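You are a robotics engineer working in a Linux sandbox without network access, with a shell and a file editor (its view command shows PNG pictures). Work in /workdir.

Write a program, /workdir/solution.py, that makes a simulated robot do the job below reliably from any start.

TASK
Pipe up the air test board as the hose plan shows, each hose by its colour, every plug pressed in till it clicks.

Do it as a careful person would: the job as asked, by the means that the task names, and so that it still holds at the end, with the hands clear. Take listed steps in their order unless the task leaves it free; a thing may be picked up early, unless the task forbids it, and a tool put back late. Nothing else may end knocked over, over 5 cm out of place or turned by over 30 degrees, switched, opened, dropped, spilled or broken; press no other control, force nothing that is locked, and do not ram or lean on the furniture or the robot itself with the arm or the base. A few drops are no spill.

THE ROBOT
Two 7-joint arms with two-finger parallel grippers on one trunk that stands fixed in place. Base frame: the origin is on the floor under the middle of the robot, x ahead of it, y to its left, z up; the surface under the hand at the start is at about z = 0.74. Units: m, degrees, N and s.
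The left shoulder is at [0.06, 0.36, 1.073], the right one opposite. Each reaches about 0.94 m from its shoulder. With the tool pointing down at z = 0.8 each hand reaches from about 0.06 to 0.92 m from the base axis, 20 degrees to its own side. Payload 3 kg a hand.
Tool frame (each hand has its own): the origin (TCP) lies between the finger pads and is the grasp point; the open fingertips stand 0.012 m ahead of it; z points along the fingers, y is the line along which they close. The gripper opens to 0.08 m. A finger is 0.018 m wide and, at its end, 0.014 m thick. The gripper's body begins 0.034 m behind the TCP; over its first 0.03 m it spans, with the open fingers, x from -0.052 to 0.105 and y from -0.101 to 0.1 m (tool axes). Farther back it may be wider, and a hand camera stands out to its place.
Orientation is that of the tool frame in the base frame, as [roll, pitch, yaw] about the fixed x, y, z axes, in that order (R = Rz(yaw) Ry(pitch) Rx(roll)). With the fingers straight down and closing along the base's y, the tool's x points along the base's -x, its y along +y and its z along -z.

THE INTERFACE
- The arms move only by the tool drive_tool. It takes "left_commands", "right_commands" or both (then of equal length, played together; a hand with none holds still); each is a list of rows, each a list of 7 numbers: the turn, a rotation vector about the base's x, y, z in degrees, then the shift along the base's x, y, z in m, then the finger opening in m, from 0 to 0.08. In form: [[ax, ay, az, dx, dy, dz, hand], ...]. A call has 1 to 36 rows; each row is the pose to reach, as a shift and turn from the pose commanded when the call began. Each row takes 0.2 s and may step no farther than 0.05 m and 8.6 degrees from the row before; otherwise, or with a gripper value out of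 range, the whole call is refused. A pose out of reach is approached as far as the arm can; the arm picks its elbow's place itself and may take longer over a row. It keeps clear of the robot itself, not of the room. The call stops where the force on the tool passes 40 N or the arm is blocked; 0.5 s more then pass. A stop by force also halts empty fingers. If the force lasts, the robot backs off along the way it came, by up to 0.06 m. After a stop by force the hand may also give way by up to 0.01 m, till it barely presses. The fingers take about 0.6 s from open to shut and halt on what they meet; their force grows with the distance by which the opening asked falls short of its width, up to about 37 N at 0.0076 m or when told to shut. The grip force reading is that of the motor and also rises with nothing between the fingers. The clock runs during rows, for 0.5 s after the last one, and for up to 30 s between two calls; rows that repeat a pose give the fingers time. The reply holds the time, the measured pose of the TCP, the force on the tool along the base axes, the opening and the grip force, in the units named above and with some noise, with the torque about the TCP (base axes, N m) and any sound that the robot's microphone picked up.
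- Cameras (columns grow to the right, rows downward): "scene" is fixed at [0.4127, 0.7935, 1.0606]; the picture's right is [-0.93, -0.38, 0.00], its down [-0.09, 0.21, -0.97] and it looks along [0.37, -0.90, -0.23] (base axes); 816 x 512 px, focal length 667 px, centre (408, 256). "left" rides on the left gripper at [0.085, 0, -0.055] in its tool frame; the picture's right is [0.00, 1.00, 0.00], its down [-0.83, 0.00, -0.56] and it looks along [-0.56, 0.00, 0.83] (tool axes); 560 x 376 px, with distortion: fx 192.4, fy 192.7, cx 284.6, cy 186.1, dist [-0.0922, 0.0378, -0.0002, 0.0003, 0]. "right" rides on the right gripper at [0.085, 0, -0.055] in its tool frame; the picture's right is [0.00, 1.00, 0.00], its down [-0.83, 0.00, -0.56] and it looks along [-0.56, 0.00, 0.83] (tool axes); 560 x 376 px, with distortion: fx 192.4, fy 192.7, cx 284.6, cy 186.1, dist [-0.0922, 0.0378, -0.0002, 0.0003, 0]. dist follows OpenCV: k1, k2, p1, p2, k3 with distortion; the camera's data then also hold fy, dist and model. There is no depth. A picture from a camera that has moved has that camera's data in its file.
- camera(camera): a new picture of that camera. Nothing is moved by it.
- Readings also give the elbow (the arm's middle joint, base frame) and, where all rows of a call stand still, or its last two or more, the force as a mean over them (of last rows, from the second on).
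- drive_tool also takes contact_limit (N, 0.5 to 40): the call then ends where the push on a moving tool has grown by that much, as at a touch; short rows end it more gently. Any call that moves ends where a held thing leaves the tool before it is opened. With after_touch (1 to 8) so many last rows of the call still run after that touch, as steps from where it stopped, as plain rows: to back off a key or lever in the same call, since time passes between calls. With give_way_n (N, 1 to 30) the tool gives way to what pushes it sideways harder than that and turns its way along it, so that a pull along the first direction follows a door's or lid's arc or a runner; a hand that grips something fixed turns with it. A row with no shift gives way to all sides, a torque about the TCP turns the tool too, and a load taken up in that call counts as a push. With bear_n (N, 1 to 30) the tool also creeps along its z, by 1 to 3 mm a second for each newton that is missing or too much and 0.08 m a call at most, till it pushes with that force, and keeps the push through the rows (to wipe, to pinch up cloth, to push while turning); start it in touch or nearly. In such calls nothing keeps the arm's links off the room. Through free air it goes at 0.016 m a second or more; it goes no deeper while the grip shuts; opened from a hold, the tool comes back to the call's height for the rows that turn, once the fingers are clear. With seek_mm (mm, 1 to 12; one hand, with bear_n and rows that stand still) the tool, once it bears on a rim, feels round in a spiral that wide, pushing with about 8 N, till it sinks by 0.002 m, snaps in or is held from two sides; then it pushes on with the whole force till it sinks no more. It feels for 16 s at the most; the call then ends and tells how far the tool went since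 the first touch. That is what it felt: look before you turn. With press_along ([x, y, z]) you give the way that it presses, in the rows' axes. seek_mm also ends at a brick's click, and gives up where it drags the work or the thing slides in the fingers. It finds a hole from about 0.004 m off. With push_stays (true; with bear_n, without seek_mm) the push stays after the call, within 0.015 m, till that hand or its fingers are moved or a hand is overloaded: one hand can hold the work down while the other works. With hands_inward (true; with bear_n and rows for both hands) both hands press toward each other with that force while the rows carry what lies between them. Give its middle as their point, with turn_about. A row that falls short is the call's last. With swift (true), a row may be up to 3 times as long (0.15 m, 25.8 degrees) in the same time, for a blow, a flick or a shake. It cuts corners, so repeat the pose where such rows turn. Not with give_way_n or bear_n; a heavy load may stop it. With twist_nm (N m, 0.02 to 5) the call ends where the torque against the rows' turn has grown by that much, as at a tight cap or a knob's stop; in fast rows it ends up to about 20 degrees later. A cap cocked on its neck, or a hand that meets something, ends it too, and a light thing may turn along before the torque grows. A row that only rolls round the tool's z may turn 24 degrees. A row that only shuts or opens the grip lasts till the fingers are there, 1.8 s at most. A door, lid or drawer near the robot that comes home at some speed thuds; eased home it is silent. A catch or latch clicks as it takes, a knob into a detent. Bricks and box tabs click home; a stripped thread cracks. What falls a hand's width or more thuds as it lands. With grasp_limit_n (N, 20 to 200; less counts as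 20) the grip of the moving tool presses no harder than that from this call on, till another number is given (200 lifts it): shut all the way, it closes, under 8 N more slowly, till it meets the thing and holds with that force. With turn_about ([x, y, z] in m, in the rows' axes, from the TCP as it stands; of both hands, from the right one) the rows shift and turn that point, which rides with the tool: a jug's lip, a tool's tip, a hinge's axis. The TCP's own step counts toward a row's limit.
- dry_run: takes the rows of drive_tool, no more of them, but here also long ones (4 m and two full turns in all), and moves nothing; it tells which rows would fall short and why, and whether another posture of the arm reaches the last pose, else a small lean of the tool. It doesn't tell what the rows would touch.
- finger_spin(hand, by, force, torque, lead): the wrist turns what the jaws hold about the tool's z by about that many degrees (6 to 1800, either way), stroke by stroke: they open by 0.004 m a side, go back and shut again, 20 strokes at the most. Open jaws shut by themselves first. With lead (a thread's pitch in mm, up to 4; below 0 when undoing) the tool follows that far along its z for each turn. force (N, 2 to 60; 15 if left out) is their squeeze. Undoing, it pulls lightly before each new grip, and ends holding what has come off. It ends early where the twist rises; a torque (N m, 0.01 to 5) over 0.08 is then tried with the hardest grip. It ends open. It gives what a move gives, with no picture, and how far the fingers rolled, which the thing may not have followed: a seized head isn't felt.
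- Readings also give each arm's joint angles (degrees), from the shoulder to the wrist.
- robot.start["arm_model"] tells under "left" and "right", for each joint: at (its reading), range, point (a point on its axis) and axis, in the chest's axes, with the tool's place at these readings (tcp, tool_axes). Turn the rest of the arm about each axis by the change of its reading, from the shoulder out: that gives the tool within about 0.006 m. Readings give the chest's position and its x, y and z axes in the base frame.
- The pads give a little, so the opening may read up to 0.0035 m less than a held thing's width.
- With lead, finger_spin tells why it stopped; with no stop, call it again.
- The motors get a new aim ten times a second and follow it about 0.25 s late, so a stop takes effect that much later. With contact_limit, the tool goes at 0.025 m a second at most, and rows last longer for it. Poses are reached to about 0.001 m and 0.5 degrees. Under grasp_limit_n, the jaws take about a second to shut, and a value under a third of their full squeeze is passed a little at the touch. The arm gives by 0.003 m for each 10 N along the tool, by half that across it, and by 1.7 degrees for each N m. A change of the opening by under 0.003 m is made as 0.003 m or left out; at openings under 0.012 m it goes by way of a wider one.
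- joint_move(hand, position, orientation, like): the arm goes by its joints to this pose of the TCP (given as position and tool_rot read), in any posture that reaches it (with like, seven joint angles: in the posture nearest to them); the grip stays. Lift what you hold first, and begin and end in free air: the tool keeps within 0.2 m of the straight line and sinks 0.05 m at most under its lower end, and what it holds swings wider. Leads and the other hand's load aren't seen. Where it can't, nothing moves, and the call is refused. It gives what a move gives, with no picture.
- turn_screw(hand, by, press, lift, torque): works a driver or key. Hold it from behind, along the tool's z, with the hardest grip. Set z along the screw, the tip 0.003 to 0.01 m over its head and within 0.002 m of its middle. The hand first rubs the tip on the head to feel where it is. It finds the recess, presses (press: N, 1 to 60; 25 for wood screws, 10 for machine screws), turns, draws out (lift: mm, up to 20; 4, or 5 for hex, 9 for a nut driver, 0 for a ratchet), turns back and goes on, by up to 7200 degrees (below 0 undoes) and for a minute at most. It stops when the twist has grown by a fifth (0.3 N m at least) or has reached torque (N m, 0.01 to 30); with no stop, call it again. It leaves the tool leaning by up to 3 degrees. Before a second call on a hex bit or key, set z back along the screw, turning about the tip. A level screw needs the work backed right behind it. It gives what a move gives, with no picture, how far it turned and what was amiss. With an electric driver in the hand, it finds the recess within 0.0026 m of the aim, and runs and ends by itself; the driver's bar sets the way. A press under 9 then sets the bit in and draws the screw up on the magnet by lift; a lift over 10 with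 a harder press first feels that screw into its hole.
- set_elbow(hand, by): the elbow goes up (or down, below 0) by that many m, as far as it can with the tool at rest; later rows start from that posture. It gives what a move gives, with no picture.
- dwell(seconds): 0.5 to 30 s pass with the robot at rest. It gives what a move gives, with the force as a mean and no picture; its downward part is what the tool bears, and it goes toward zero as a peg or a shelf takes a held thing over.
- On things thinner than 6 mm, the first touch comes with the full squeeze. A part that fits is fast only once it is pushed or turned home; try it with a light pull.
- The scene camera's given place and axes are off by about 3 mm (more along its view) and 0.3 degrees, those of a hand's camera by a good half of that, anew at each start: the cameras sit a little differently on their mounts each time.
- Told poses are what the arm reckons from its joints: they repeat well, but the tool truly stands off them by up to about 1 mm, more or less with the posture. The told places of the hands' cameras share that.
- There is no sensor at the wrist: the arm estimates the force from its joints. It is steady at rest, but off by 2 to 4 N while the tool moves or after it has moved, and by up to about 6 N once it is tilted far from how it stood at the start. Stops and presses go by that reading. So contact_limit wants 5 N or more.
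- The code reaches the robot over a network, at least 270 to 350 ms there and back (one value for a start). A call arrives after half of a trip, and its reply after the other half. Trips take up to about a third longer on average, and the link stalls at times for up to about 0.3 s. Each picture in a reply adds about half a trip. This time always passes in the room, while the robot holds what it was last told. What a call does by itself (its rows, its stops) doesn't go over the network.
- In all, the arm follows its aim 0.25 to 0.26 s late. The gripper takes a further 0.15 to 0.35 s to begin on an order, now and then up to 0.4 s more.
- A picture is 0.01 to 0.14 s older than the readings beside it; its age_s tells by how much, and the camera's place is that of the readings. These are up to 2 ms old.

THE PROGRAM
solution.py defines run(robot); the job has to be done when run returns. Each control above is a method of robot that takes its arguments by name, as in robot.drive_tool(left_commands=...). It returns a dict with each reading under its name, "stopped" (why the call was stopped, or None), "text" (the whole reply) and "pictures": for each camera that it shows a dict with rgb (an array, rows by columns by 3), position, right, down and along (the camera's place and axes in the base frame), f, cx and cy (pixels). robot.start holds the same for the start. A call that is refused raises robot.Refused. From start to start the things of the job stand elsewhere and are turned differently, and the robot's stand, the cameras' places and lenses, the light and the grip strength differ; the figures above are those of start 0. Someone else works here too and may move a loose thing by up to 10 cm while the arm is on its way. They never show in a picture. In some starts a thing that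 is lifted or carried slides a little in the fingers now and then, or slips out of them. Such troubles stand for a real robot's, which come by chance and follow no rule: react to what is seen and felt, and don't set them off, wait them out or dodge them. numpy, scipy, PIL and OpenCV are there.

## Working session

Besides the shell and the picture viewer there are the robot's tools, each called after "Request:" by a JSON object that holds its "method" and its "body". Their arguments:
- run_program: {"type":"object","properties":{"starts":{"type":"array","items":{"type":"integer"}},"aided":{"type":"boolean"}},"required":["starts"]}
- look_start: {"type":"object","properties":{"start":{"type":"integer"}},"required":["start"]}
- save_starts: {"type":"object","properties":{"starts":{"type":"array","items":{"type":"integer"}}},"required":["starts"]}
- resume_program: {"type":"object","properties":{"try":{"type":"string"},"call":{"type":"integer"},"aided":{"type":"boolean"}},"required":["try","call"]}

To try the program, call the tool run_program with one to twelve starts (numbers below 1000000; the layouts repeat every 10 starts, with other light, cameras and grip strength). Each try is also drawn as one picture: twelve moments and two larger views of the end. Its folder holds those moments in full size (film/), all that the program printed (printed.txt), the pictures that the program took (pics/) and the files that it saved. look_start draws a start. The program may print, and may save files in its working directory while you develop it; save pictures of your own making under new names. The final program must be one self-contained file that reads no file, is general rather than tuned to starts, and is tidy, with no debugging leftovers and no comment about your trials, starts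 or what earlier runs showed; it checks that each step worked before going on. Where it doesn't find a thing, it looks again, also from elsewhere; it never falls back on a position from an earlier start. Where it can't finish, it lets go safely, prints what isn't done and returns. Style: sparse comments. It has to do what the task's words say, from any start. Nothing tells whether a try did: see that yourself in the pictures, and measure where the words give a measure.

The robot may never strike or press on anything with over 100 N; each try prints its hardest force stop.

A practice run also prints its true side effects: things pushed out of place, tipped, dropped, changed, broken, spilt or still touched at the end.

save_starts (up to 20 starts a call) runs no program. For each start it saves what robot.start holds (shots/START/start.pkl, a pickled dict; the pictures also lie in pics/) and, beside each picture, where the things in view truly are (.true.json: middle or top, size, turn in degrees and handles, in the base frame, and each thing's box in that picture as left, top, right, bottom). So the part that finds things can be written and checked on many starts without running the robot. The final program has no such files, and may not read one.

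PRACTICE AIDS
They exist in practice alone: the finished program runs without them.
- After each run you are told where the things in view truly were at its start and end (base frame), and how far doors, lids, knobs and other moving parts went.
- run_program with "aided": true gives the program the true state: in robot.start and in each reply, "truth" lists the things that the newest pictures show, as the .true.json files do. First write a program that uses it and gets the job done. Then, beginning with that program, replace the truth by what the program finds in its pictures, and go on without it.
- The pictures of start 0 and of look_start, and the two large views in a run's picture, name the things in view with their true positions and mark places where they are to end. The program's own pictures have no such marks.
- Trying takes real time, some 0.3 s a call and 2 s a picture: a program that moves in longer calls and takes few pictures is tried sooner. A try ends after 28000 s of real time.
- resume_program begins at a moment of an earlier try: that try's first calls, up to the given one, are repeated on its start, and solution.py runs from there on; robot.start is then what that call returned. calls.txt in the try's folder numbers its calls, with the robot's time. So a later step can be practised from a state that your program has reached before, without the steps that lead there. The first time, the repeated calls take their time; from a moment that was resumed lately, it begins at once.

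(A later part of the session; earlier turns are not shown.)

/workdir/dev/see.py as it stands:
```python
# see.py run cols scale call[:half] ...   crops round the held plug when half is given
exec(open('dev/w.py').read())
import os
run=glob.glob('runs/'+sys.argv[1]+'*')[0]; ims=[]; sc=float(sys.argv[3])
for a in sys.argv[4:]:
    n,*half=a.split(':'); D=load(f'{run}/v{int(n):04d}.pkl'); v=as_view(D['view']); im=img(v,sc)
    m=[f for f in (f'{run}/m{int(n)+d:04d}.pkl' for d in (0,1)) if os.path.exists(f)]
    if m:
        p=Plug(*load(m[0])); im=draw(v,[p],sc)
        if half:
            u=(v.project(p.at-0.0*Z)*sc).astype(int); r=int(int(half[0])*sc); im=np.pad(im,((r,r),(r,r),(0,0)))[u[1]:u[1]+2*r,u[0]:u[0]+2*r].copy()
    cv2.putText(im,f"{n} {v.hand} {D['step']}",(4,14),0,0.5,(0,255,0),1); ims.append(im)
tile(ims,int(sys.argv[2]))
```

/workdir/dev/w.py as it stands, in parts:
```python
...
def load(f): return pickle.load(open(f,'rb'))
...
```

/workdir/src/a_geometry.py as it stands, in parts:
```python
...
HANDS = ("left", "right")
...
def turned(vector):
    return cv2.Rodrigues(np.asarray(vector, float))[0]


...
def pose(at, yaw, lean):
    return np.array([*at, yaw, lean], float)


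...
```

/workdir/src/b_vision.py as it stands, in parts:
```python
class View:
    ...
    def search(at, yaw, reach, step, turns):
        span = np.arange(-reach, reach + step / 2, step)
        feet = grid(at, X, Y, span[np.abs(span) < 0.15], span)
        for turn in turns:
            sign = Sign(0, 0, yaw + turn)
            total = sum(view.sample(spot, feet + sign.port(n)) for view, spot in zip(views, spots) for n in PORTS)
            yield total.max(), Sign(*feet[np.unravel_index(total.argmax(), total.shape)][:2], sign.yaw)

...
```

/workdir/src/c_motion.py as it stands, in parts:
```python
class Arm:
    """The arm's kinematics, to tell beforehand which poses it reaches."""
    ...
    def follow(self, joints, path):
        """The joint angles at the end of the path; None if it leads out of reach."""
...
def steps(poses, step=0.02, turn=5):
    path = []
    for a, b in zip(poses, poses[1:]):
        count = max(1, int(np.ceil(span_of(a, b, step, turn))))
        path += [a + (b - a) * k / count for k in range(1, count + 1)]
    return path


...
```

View /workdir/runs/019_start4/film.png

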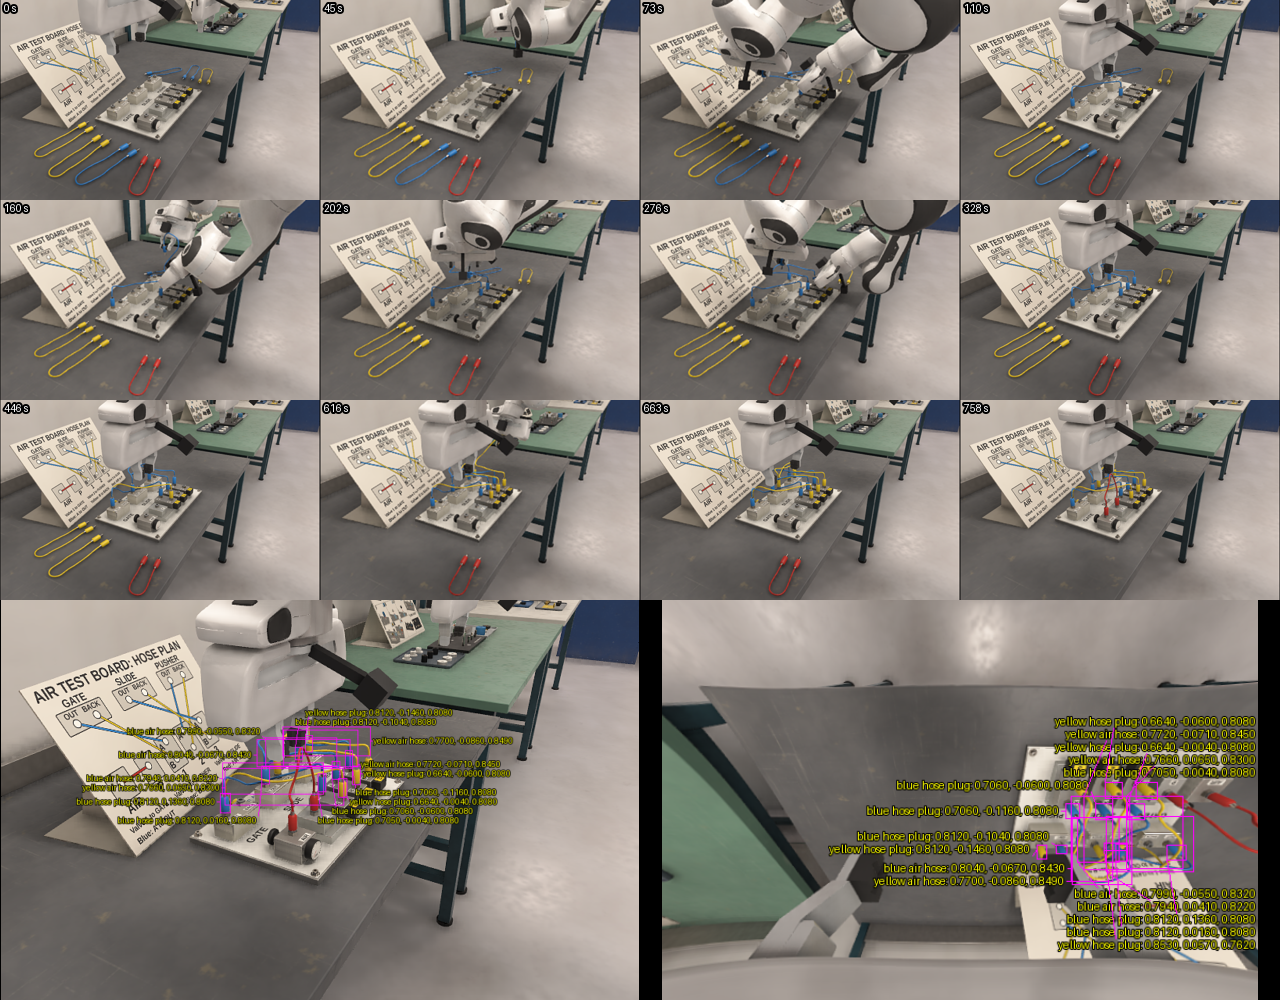

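```bash
cd /workdir && awk '/^insert .*GATE BACK/,/^fetch/' runs/019_start4/log.txt | cut -c1-230; echo; awk '/^insert .*SLIDE BACK/,0' runs/019_start2/log.txt | cut -c1-230 | head -48;  grep -n "pop" runs/019_start2/log.txt | cut -c1-100
```

```text
insert ['left', 'GATE BACK'] after #166
pivot ['left'] after #166
  #167 t389 gap89 room119 need206 r [ 579.9 -300.8 1029.3] y-0 l-0 F[ 0  0 -1] w23.9 q[ 53 -46 127  -1  55   8] 
  #168 t391 gap89 room119 need206 r [ 579.7 -299.8 1030.5] y-0 l-0 F[ 0  0 -1] w23.9 q[ 30 -24 127   0  55   7] 
  #169 t396 gap191 room36 need206 l [724.8  61.9 846.5] y0 l10 F[0 0 3] w13.0 q[26 -1 91 -6 37 29] 
  #170 t400 gap205 room2 need158 l [707.8  62.4 858.1] y0 l10 F[-2  2  1] w13.0 q[26 -1 96 -6 36 30] 
  #171 t404 gap182 room25 need239 l [805.1  88.  860. ] y40 l15 F[0 0 2] w13.0 q[ 31 -13  64  -2  53  65] 
  #172 t407 gap15 room66 need228 r [752.9 -55.9 917.4] y60 l32 F[1 0 0] w79.9 q[ 17   7  95  35  26 -68] 
  #173 look left
  #174 look right
  measured True at [-7.4  0.4 17.6] angle 11.8 side 0.6 tip [-2.6  0.6 40.6] score 0.92
enter ['left', 'GATE BACK'] after #174
  #175 t411 gap14 room18 need226 l [805.1  86.9 832.4] y40 l12 F[-3  1  9] w13.0 q[27 -8 61 -4 53 66] 
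press ['left', 'GATE BACK'] after #175
  #176 t413 gap22 room6 need223 l [804.9  87.1 826.9] y40 l13 F[-1  2 22] w13.0 q[ 24  -3  62 -10  52  68] 
  #177 t416 gap20 room-3 need0 l [805.5  87.1 827.5] y40 l12 F[ 0 -1  2] w23.9 q[ 24  -3  61 -10  53  68] 
  #178 t419 gap20 room1 need0 l [817.8  98.7 846.7] y40 l12 F[1 2 2] w2.7 q[ 23  -3  58 -10  56  66] 
  #179 t422 gap29 room-3 need0 l [817.7  98.8 843.5] y40 l12 F[ 2  2 17] w2.7 q[ 23  -3  58 -10  55  66] 
  #180 t423 gap31 room-4 need0 l [817.5  98.6 843.4] y40 l13 F[ 2  3 23] w2.7 q[ 23  -3  59 -10  54  66] 
  #181 t425 gap33 room-3 need0 l [818.6  97.9 843.1] y40 l12 F[ 1  4 25] w2.7 q[ 23  -3  58 -10  54  66] 
  #182 t426 gap32 room-6 need0 l [816.6  99.2 841.9] y40 l13 F[ 7  1 20] w2.7 q[ 23  -3  60 -10  53  67] 
  #183 t428 gap34 room-5 need0 l [817.2  99.1 839.1] y40 l13 F[ 4  2 24] w2.7 q[ 23  -3  59 -10  54  67]  heard: snap
  #184 t430 gap29 room-4 need0 l [817.5  98.3 846.7] y40 l12 F[-1  0  1] w23.6 q[23 -3 57 -9 56 66]  heard: pop
  #185 t434 gap29 room10 need0 l [799.2  92.7 901.1] y40 l11 F[  0   2 -11] w23.6 q[ 16  10  61 -20  63  70] stopped in row 7 (left hand): the force on the tool passed its limit at 43 N (the readings are from after the stop); the 
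back_off [] after #185
TROUBLE stopped in row 7 (left hand): the force on the tool passed its limit at 43 N (the readings are from after the stop); the commanded pose is now the measured one
  #186 t436 gap30 room50 need0 l [798.8  92.4 901.3] y40 l11 F[ 0  1 -3] w23.6 q[ 16  10  64 -20  60  71] r [753.1 -55.6 917.5] y60 l32 F[ 1  1 -1] w79.9 q[ 17   7  95  35  26 -68] 
  #187 t440 gap21 room82 need0 l [ 580.3  299.7 1030.7] y0 l0 F[0 0 2] w23.6 q[-30  36 127   2  55   5] r [ 580.8 -300.4 1029.7] y1 l-0 F[-1  1 -1] w79.9 q[ 28 -21 126  -1  55   7] 
  #188 t443 gap21 room82 need0 l [ 580.5  300.  1030.4] y0 l-0 F[-1  0  2] w23.6 q[  0   7 126   0  55   7] r [ 580.8 -300.4 1029.6] y1 l0 F[-1  1 -1] w79.9 q[ 28 -21 126  -1  55   7] 
  #189 t446 gap21 room82 need0 l [ 580.5  300.  1030.3] y0 l-0 F[0 0 2] w23.6 q[  0   7 126   0  55   7] r [ 580.3 -299.5 1029.5] y-0 l0 F[-1  1 -1] w79.9 q[ 28 -21 127  -1  55   7] 
fetch [] after #189

insert ['right', 'SLIDE BACK'] after #261
pivot ['right'] after #261
  #262 t625 gap70 room120 need206 l [ 579.8  299.9 1029.9] y-0 l0 F[ 1 -1 -1] w24.1 q[ 41 -34 127  -2  55   7] 
  #263 t627 gap70 room120 need206 l [ 579.9  299.9 1029.6] y-0 l-0 F[ 1  0 -1] w24.1 q[ 18 -11 127   0  55   7] 
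  #264 t632 gap138 room36 need257 r [718.  -44.8 879. ] y6 l17 F[ -5 -11  -3] w12.7 q[ 44 -20  96   6  30  18] stopped in row 17 (right hand): the force on the tool passed its limit at 45 N (the readings are from after the stop); 
back_off [] after #264
TROUBLE stopped in row 17 (right hand): the force on the tool passed its limit at 45 N (the readings are from after the stop); the commanded pose is now the measured one
  #265 t634 gap187 room26 need204 l [ 580.6  299.4 1030.2] y-0 l0 F[0 0 0] w24.1 q[ 18 -11 127   0  55   7] r [717.8 -46.3 877.8] y6 l17 F[ -5 -11  -3] w12.7 q[ 42 -17  97   9  29  16] 
insert ['right', 'SLIDE BACK'] after #265
pivot ['right'] after #265
  #266 t636 gap138 room36 need257 r [719.8 -26.4 885.3] y2 l16 F[-1  1  0] w12.7 q[ 44 -20  93   7  34  23] stopped in row 5 (right hand): the force on the tool passed its limit at 53 N (the readings are from after the stop); the 
back_off [] after #266
TROUBLE stopped in row 5 (right hand): the force on the tool passed its limit at 53 N (the readings are from after the stop); the commanded pose is now the measured one
  #267 t638 gap171 room33 need220 l [ 580.9  299.7 1030.4] y-0 l0 F[ 1  1 -2] w24.1 q[ 18 -11 127   0  55   7] r [720.3 -30.  884.7] y2 l16 F[ 0  0 -1] w12.7 q[ 44 -19  94   8  32  23] 
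insert ['right', 'SLIDE BACK'] after #267
pivot ['right'] after #267
  #268 t641 gap138 room36 need257 r [723.3   8.5 845.5] y-0 l10 F[ 0 -1  0] w12.7 q[ 42 -16  81  10  42  26] 
  #269 t645 gap142 room2 need246 r [706.5   8.4 857.3] y-0 l10 F[-1  1 -2] w12.7 q[ 43 -16  86   9  41  27] 
  #270 t649 gap131 room25 need247 r [803.8 -86.  859.1] y40 l14 F[-1  0 -1] w12.7 q[ 19   0  74   6  41 -25] 
  #271 t652 gap32 room64 need223 l [751.8  54.3 918.8] y-60 l32 F[ 2 -1 -1] w80.0 q[  9  16  96  26  24 -62] 
  #272 look left
  #273 look right
  measured True at [-4.8  1.  15.6] angle 12.9 side 0.5 tip [ 0.4  1.2 38.5] score 0.70
enter ['right', 'SLIDE BACK'] after #273
  #274 t656 gap32 room17 need221 r [806.5 -85.4 834.7] y40 l13 F[-5 -1 13] w12.7 q[ 19   0  70   6  41 -25] 
  #275 t658 gap33 room18 need220 r [805.7 -85.7 838.6] y40 l13 F[0 0 0] w12.7 q[ 19   0  71   6  42 -24] 
  #276 t660 gap32 room17 need222 r [808.4 -83.5 834.5] y40 l13 F[-6  0 13] w12.7 q[ 19   0  70   6  42 -24] 
  #277 t661 gap33 room17 need222 r [807.2 -84.7 838.5] y40 l13 F[ 1  1 -1] w12.7 q[ 19   0  70   6  42 -24] 
  #278 t663 gap33 room16 need218 r [805.  -87.2 834.2] y40 l13 F[-5  0 12] w12.7 q[ 19   1  71   6  41 -25] 
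  #279 t664 gap33 room20 need218 r [804.1 -86.8 838.7] y40 l13 F[0 0 0] w12.7 q[ 19   0  72   6  41 -24] 
  #280 t667 gap31 room17 need220 r [805.5 -83.5 834.6] y40 l13 F[-3  0 12] w12.7 q[ 19   1  71   6  41 -24] 
  #281 t668 gap31 room17 need220 r [804.6 -84.7 838.1] y40 l13 F[1 0 0] w12.7 q[ 19   1  71   6  42 -24] 
  #282 t670 gap35 room17 need220 r [807.5 -86.9 833.8] y40 l13 F[-5 -1 11] w12.7 q[ 19   1  70   6  41 -24] 
  #283 t672 gap35 room19 need220 r [807.2 -87.6 838.3] y40 l13 F[-1  0 -1] w12.7 q[ 19   1  70   6  42 -24] 
  #284 t674 gap33 room15 need224 r [809.5 -82.8 833.9] y40 l13 F[-4  0 11] w12.7 q[ 19   1  69   6  42 -24] 
  #285 t675 gap33 room15 need224 r [808.8 -83.5 838.1] y40 l13 F[-1  0  0] w12.7 q[ 19   1  69   5  42 -24] 
  #286 t678 gap33 room16 need216 r [802.6 -88.4 825.6] y40 l13 F[0 1 0] w12.7 q[ 19   1  72   6  40 -24] 
press ['right', 'SLIDE BACK'] after #286
  #287 t680 gap33 room2 need214 r [802.4 -89.2 824.8] y40 l14 F[ 0  5 19] w12.7 q[ 18   1  73   6  38 -25] 
  #288 t683 gap35 room-3 need0 r [803.3 -91.9 824.1] y40 l13 F[0 1 0] w23.8 q[ 19   1  72   5  40 -25] 
  #289 t686 gap32 room-1 need0 r [816.  -75.5 845.7] y40 l13 F[-1  0 -1] w0.0 q[ 20   1  65   5  45 -23] 
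  #290 t688 gap31 room-3 need0 r [813.4 -76.1 831.3] y40 l13 F[-1  1  0] w0.0 q[ 20   1  66   5  43 -23] 
  #291 t690 gap31 room-3 need0 r [813.  -76.4 827.6] y40 l13 F[-1  0  0] w0.0 q[ 19   1  66   5  43 -23] 
  #292 t691 gap31 room-3 need0 r [814.4 -76.4 825.9] y40 l13 F[-1 -1  0] w0.0 q[ 19   1  65   5  43 -23] 
  #293 t693 gap30 room-4 need0 r [810.5 -77.6 825.6] y40 l13 F[0 0 0] w0.0 q[ 19   1  67   5  42 -23] 
  #294 t694 gap30 room-3 need0 r [812.3 -77.3 824. ] y40 l13 F[-1  1  3] w0.0 q[ 19   1  66   5  42 -23] 
  #295 t697 gap31 room-3 need0 r [816.1 -76.1 845.2] y40 l13 F[ 0  0 -1] w23.9 q[ 19   1  65   5  45 -23] 
  #296 t700 gap23 room10 need0 r [795.2 -93.5 981.9] y40 l13 F[-1  0  0] w23.9 q[ 20  -1  74   6  53 -24] 
327:  #266 t636 gap138 room36 need257 r [719.8 -26.4 885.3] y2 l16 F[-1  1  0] w12.7 q[ 44 -20  93  
389:  #312 t743 gap36 room17 need0 l [ 653.3 -164.8  866.3] y-5 l47 F[2 0 0] w12.3 q[ 62 -26  87 -51
```

```bash
cd /workdir && python3 dev/see.py 019_start4 2 1.5 173 174 221 222
```

```text
(no output)
```

View /workdir/v/a.png

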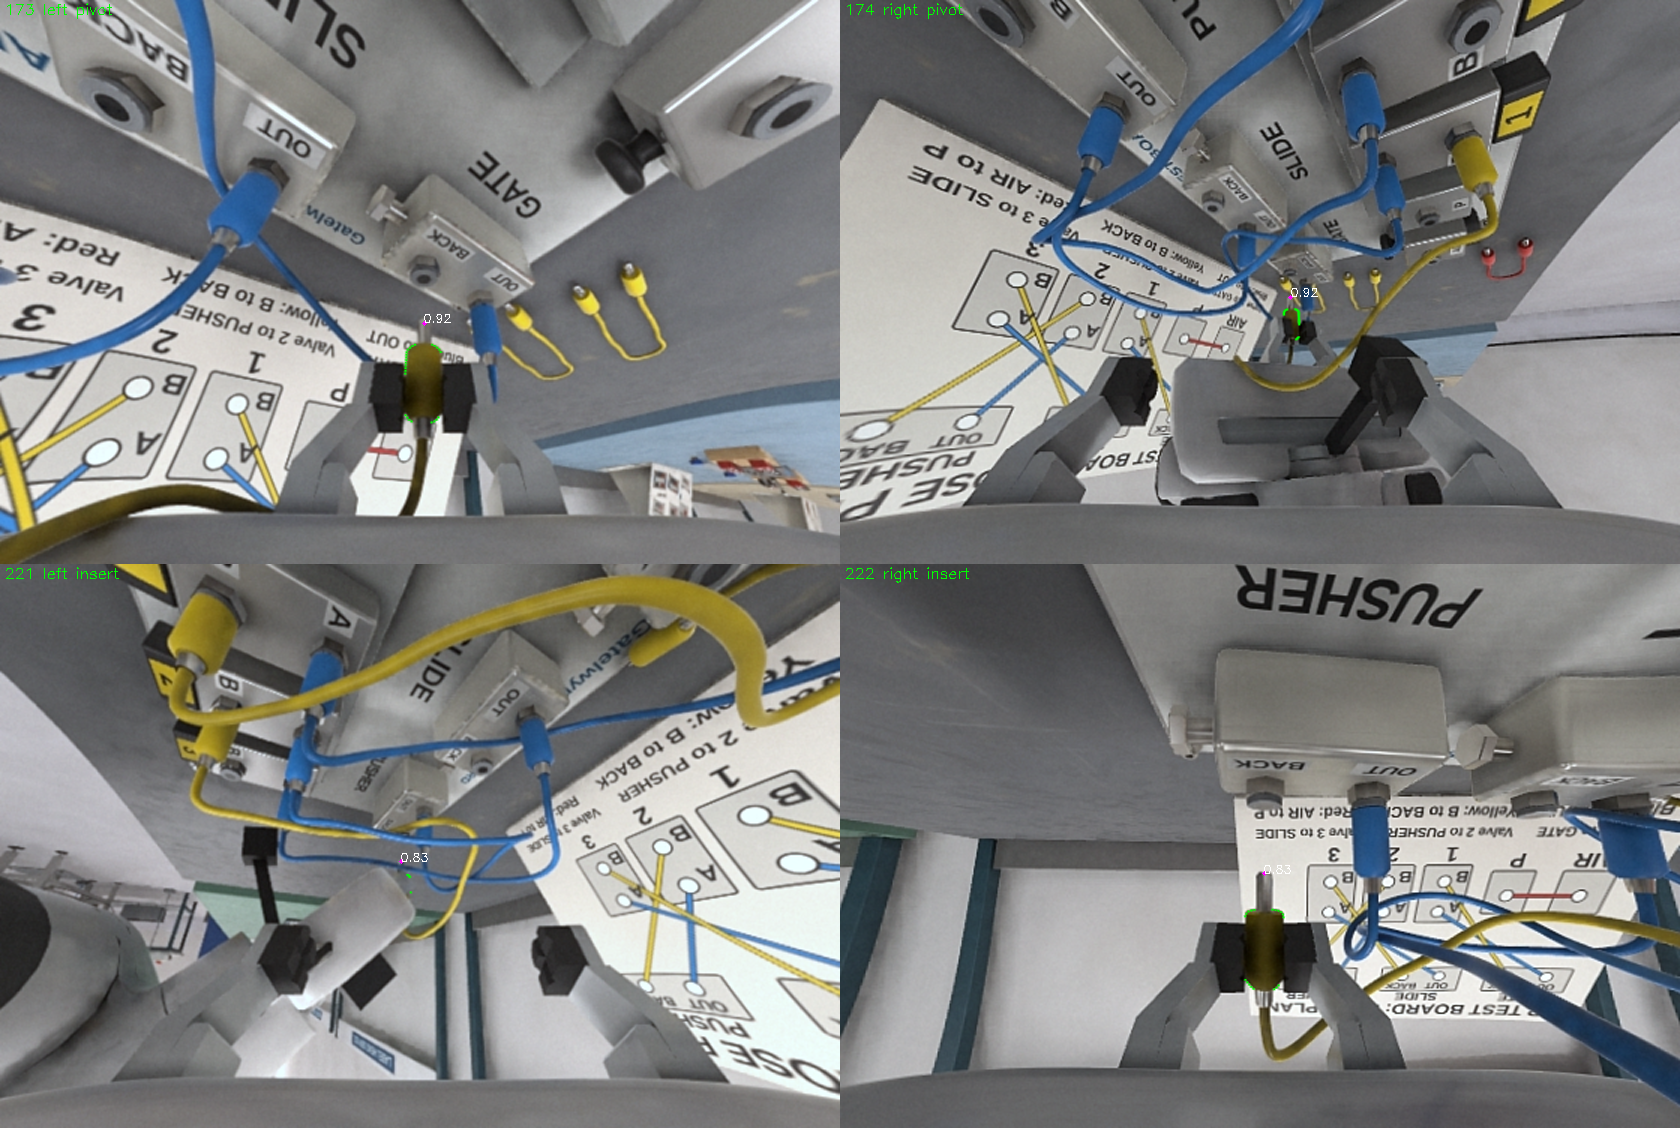

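```bash
cd /workdir && python3 dev/see.py 019_start2 2 5 272:60 273:60 && cat > dev/g2.py <<'E'
exec(open('dev/w.py').read())
import re
g=load('runs/018_start0/gap.pkl'); st=load('shots/0/start.pkl'); arms={h:Arm(st,h) for h in HANDS}
def skel(h,q):
    a=arms[h]; turn,shift,pts=np.eye(3),np.zeros(3),[]
    for point,axis,angle in zip(a.points,a.axes,q-a.zero):
        pts.append(turn@point+shift); turn=turn@turned(axis*angle); shift=pts[-1]-turn@point
    at=turn@a.tool[0]+shift; A=turn@a.tool[1]
    return {'tcp':at,'body':at-0.07*A[:,2],'fl':at-0.11*A[:,2],'w':at-0.16*A[:,2],'j7':pts[6],'j6':pts[5],'j4':pts[3]}
def dists(S):
    a,b=S.values(); ks=list(a); T=np.linspace(0,1,12)[:,None]
    seg=lambda s,i:s[ks[i]]+(s[ks[i+1]]-s[ks[i]])*T
    return np.array([[np.linalg.norm(seg(a,i)[:,None]-seg(b,j),axis=2).min() for j in range(6)] for i in range(6)])*1000
F=[];K=[]
for w,seq,t in g:
    m=re.search(r'\(row (\d+): ([^;]*); short by ([\d.]+)',t)
    if m and 'meet' not in m.group(2): continue
    r=int(m.group(1)) if m else 30
    for rr,out in ((r,F),(r-1,K)):
        if rr>29: continue
        q={h:arms[h].follow(arms[h].posture,steps([arms[h].home,seq[0][h],seq[1][h],seq[rr-1][h]],0.03,8)) for h in HANDS}
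        if any(x is None for x in q.values()): continue
        D=dists({h:skel(h,q[h]) for h in HANDS}); out.append(np.minimum(D,D.T))
F=np.array(F);K=np.array(K); print(len(F),len(K)); print('min over OK rows'); print(K.min(0).round()); print('fail min'); print(F.min(0).round())
th=K.min(0); print('explained',np.mean((F<th+10).any((1,2))))
q={'left':arms['left'].follow(arms['left'].posture,steps([arms['left'].home,pose((.751,-.025,.9997),-60,26)])),'right':arms['right'].follow(arms['right'].posture,steps([arms['right'].home,pose((.8014,-.156,.878),10,14)]))}
D=dists({h:skel(h,q[h]) for h in HANDS}); print(np.minimum(D,D.T).round())
E
python3 dev/g2.py
```

```text
101 137
min over OK rows
[[ 10.  10.  40.  31.  31. 153.]
 [ 10.  66.  66.  66.  66. 138.]
 [ 40.  66.  83.  80.  76. 114.]
 [ 31.  66.  80.  79.  76. 114.]
 [ 31.  66.  76.  76.  78. 140.]
 [153. 138. 114. 114. 140. 164.]]
fail min
[[ 15.  31.  43.  39.  39. 144.]
 [ 31.  58.  67.  62.  62. 132.]
 [ 43.  67.  78.  75.  68. 106.]
 [ 39.  62.  75.  74.  68. 106.]
 [ 39.  62.  68.  68.  72. 133.]
 [144. 132. 106. 106. 133. 166.]]
explained 0.2079207920792079
[[148. 139. 138. 138. 140. 195.]
 [139. 184. 169. 169. 183. 205.]
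 [138. 169. 194. 188. 188. 221.]
 [138. 169. 188. 188. 188. 217.]
 [140. 183. 188. 188. 203. 217.]
 [195. 205. 221. 217. 217. 295.]]
```

View /workdir/v/a.png

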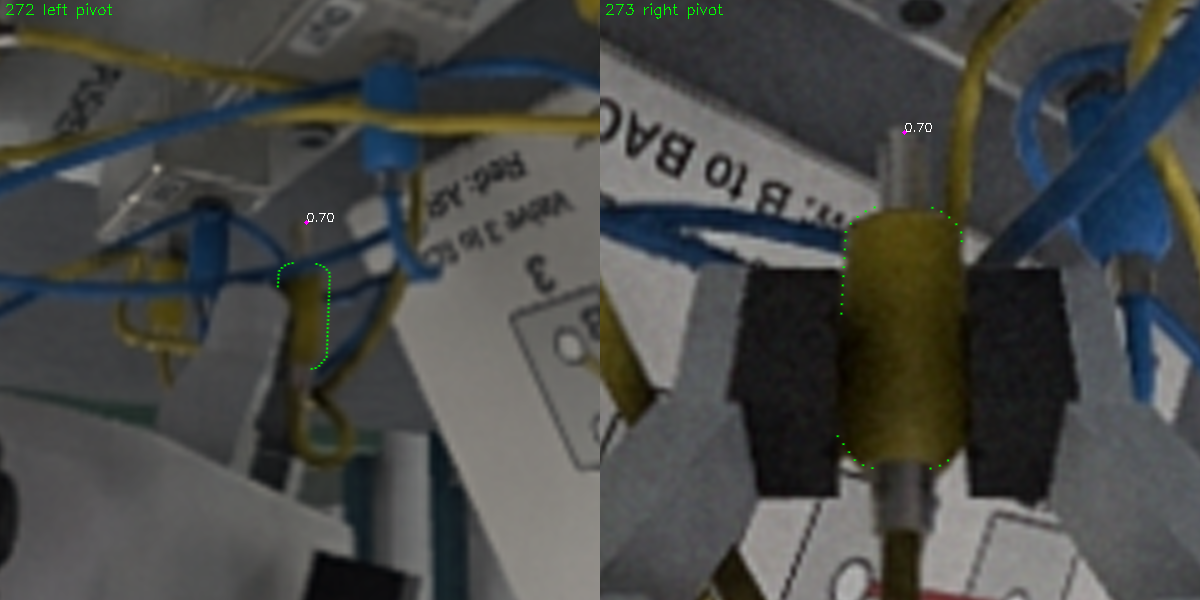

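```bash
cd /workdir && awk '/^insert .*SLIDE BACK/,0' runs/019_start2/log.txt | cut -c1-210 | tail -n +49;  grep -v "look" runs/019_start2/log.txt | grep -E "^(insert|press|pivot|unplug|TROUBLE)|measured|heard" | sed -E 's/ gap.*F/ F/; s/q\[.*heard/ heard/' | cut -c1-110 | head -60; ls runs/019_start2 | head -30 | tr '\n' ' '
```

```text
back_off [] after #296
TROUBLE the plug did not click into SLIDE BACK
  #297 t702 gap46 room64 need0 l [751.6  54.4 918.4] y-60 l32 F[ 2 -1  0] w80.0 q[  9  16  96  26  24 -62] r [795.4 -92.9 982.3] y40 l13 F[-1  0  0] w23.9 q[ 20  -1  74   6  53 -24] 
  #298 t706 gap20 room91 need0 l [ 581.8  300.1 1030.5] y-0 l0 F[2 0 0] w80.0 q[ 18 -11 126  -1  55   7] r [ 581.4 -304.6 1029.6] y-0 l-0 F[ 0  0 -1] w23.9 q[ 18 -12 126  -1  55   7] 
  #299 t708 gap20 room91 need0 l [ 580.   300.5 1029.3] y-0 l0 F[ 2  2 -1] w80.0 q[ 18 -11 127  -1  55   7] r [ 581.4 -304.7 1029.5] y-0 l-0 F[ 0  0 -1] w23.9 q[ 18 -12 126  -1  55   7] 
lay_down [] after #299
back_off [] after #299
TROUBLE the plug did not click into SLIDE BACK
  #300 t711 gap399 room219 need0 l [ 579.9  299.7 1029.7] y-0 l-0 F[ 2  1 -1] w80.0 q[ 18 -11 127   0  55   7] r [ 580.6 -304.2 1029.5] y-0 l-0 F[ 0 -1 -1] w23.9 q[ 18 -12 127  -1  55   7] 
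unplug ['SLIDE BACK'] after #300
  #301 t712 gap399 room219 need0 r [ 580.6 -304.2 1029.6] y-0 l-0 F[ 0 -1 -1] w23.9 q[ 18 -12 127  -1  55   7] 
  #302 t717 gap232 room18 need0 r [781.9 -82.3 857.8] y5 l30 F[0 1 0] w23.9 q[ 30 -11  93 -10  13  29] 
  #303 t719 gap248 room4 need0 r [804.8 -81.1 819.6] y5 l30 F[-1 -1  1] w24.3 q[ 28 -10  85  -9  13  28] 
  #304 t720 gap251 room-1 need0 r [804.  -79.6 822.2] y5 l30 F[0 0 0] w2.9 q[ 29 -10  85  -9  13  29] stopped in row 1 (right hand): the force on the tool passed its limit at 40 N (the readings are from after t
back_off [] after #304
TROUBLE stopped in row 1 (right hand): the force on the tool passed its limit at 40 N (the readings are from after the stop); the commanded pose is now the measured one
  #305 t723 gap253 room2 need0 l [ 579.9  300.2 1085.3] y-0 l-0 F[ 0  1 -2] w80.0 q[ 17 -10 122  -1  63   7] r [804.4 -79.4 876.7] y5 l30 F[-1 -1  0] w23.9 q[29 -9 87 -9 17 27] 
  #306 t726 gap229 room57 need0 l [ 579.7  299.  1030.7] y-0 l-0 F[ 2  1 -2] w80.0 q[ 17 -10 126   0  55   7] r [ 579.8 -299.9 1030.3] y0 l1 F[-1  1  0] w23.9 q[ 15  -8 127   0  54   7] 
  #307 t728 gap229 room57 need0 l [ 580.4  300.2 1030.5] y-0 l-0 F[ 2  2 -1] w80.0 q[ 17 -10 126   0  55   7] r [ 580.  -300.2 1030.3] y0 l-0 F[0 1 0] w23.9 q[ 15  -8 127   0  55   6] 
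unplug ['3 B'] after #307
  #308 t730 gap399 room284 need0 l [ 580.2  300.1 1030.5] y-0 l-0 F[ 1  2 -1] w23.9 q[ 17 -10 127  -1  55   7] 
  #309 t736 gap-5 room27 need0 l [ 620.8 -162.3  847.3] y-5 l47 F[ 1 -1  0] w23.9 q[ 68 -30  92 -54  14 100] 
  #310 t739 gap73 room4 need0 l [ 652.6 -165.1  816.8] y-5 l47 F[ 2 -1  0] w23.9 q[ 63 -28  84 -52  13  97] 
  #311 t741 gap73 room-1 need0 l [ 652.7 -164.6  816.9] y-5 l47 F[3 1 1] w12.3 q[ 63 -28  84 -52  13  97] 
  #312 t743 gap36 room17 need0 l [ 653.3 -164.8  866.3] y-5 l47 F[2 0 0] w12.3 q[ 62 -26  87 -51  16  93]  heard: pop
catch ['right'] after #312
  #313 t746 gap-8 room49 need0 l [ 653.9 -121.7  983.1] y-11 l39 F[ 2 -1  0] w12.3 q[ 50 -12  97 -40  21  63] stopped in row 8 (right hand): the force on the tool passed its limit at 40 N (the readings are from
back_off [] after #313
TROUBLE stopped in row 8 (right hand): the force on the tool passed its limit at 40 N (the readings are from after the stop); the commanded pose is now the measured one
  #314 t748 gap-11 room129 need0 l [ 653.9 -121.4  982.4] y-11 l39 F[ 2  0 -1] w12.3 q[ 50 -12  98 -39  20  64] r [ 581.3 -298.9 1033.9] y-0 l-0 F[-1  0  0] w23.9 q[ 15  -8 126   1  55   6] 
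catch ['right'] after #314
  #315 t749 gap-14 room154 need0 l [ 656.3 -115.4 1027.3] y-12 l42 F[ 2  0 -1] w12.3 q[ 50 -12  98 -41  24  60] stopped in row 4 (right hand): the force on the tool passed its limit at 40 N (the readings are fr
back_off [] after #315
TROUBLE stopped in row 4 (right hand): the force on the tool passed its limit at 40 N (the readings are from after the stop); the commanded pose is now the measured one
insert ['right', '1 A'] after #28
  measured True at [-0.4  0.7 11.4] angle 49.1 side -0.9 tip [17.4  0.4 26.7] score 0.74
press ['right', '1 A'] after #32
  #36 t75 F[ 2  0 18] w4.7  heard: snap
insert ['left', 'GATE OUT'] after #38
  measured True at [-2.3 -0.6 13.5] angle 46.1 side 0.0 tip [14.6 -0.5 29.8] score 0.94
press ['left', 'GATE OUT'] after #45
  #50 t109 F[ 3 -2 20] w4.2  heard: snap
insert ['left', '2 A'] after #72
  measured True at [ 0.  -1.5 12.1] angle 44.0 side 1.0 tip [16.4 -1.1 28.9] score 0.73
press ['left', '2 A'] after #76
  #77 t170 F[ 4 -1 15] w12.5  heard: snap
insert ['right', 'PUSHER OUT'] after #79
pivot ['right'] after #79
  measured True at [-4.6  0.9 15.5] angle 9.2 side -0.6 tip [-0.8  0.7 38.7] score 0.89
press ['right', 'PUSHER OUT'] after #88
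  #93 t213 F[ 0  0 17] w4.7  heard: snap
insert ['left', '3 A'] after #117
  measured True at [-2.  -1.6 11.8] angle 45.2 side 1.0 tip [14.7 -1.2 28.3] score 0.78
press ['left', '3 A'] after #121
  #122 t281 F[ 4 -2 16] w12.7  heard: snap
insert ['right', 'SLIDE OUT'] after #124
pivot ['right'] after #124
  measured True at [-4.8  0.5 14.3] angle 7.8 side 1.0 tip [-1.6  0.9 37.6] score 0.91
press ['right', 'SLIDE OUT'] after #133
  #138 t326 F[ 0  0 15] w4.6  heard: snap
insert ['right', '1 B'] after #162
  measured True at [-1.3  0.6 11.1] angle 40.1 side 1.8 tip [13.8  1.3 29. ] score 0.69
press ['right', '1 B'] after #168
  #173 t406 F[ 0 -2 20] w5.1  heard: snap
insert ['left', 'GATE BACK'] after #175
pivot ['left'] after #175
  measured True at [-5.   0.2 14.1] angle 13.9 side -0.2 tip [ 0.7  0.1 36.9] score 0.82
press ['left', 'GATE BACK'] after #184
  #189 t449 F[ 3  0 18] w4.4  heard: snap
insert ['left', '2 B'] after #214
  measured True at [ 0.  -0.1 12.5] angle 42.1 side 1.7 tip [15.7  0.6 30. ] score 0.62
press ['left', '2 B'] after #218
  #219 t520 F[ 1  0 16] w12.7  heard: snap
insert ['right', 'PUSHER BACK'] after #221
  measured True at [-1.1  1.1 10.8] angle 41.5 side -0.2 tip [14.5  1.1 28.4] score 0.55
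press ['right', 'PUSHER BACK'] after #227
  #232 t554 F[ 1  0 20] w4.7  heard: snap
insert ['left', '3 B'] after #254
  measured True at [-0.3 -1.  12. ] angle 44.8 side 0.1 tip [16.2 -1.  28.7] score 0.60
press ['left', '3 B'] after #258
  #259 t616 F[ 5 -3 16] w12.2  heard: snap
insert ['right', 'SLIDE BACK'] after #261
pivot ['right'] after #261
  #264 t632 F[ -5 -11  -3] w12.7 q[ 44 -20  96   6  30  18] stopped in row 17 (right hand): the force on the t
TROUBLE stopped in row 17 (right hand): the force on the tool passed its limit at 45 N (the readings are from 
insert ['right', 'SLIDE BACK'] after #265
pivot ['right'] after #265
  #266 t636 F[-1  1  0] w12.7  heard: pop
TROUBLE stopped in row 5 (right hand): the force on the tool passed its limit at 53 N (the readings are from a
insert ['right', 'SLIDE BACK'] after #267
pivot ['right'] after #267
  measured True at [-4.8  1.  15.6] angle 12.9 side 0.5 tip [ 0.4  1.2 38.5] score 0.70
press ['right', 'SLIDE BACK'] after #286
TROUBLE the plug did not click into SLIDE BACK
calls.txt film film.png log.txt m0031.pkl m0044.pkl m0075.pkl m0087.pkl m0120.pkl m0132.pkl m0165.pkl m0183.pkl m0217.pkl m0226.pkl m0257.pkl m0273.pkl pics printed.txt s0000.pkl s0010.pkl s0018.pkl s0028.pkl s0031.pkl s0032.pkl s0038.pkl s0044.pkl s0045.pkl s0053.pkl s0062.pkl s0072.pkl 
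```

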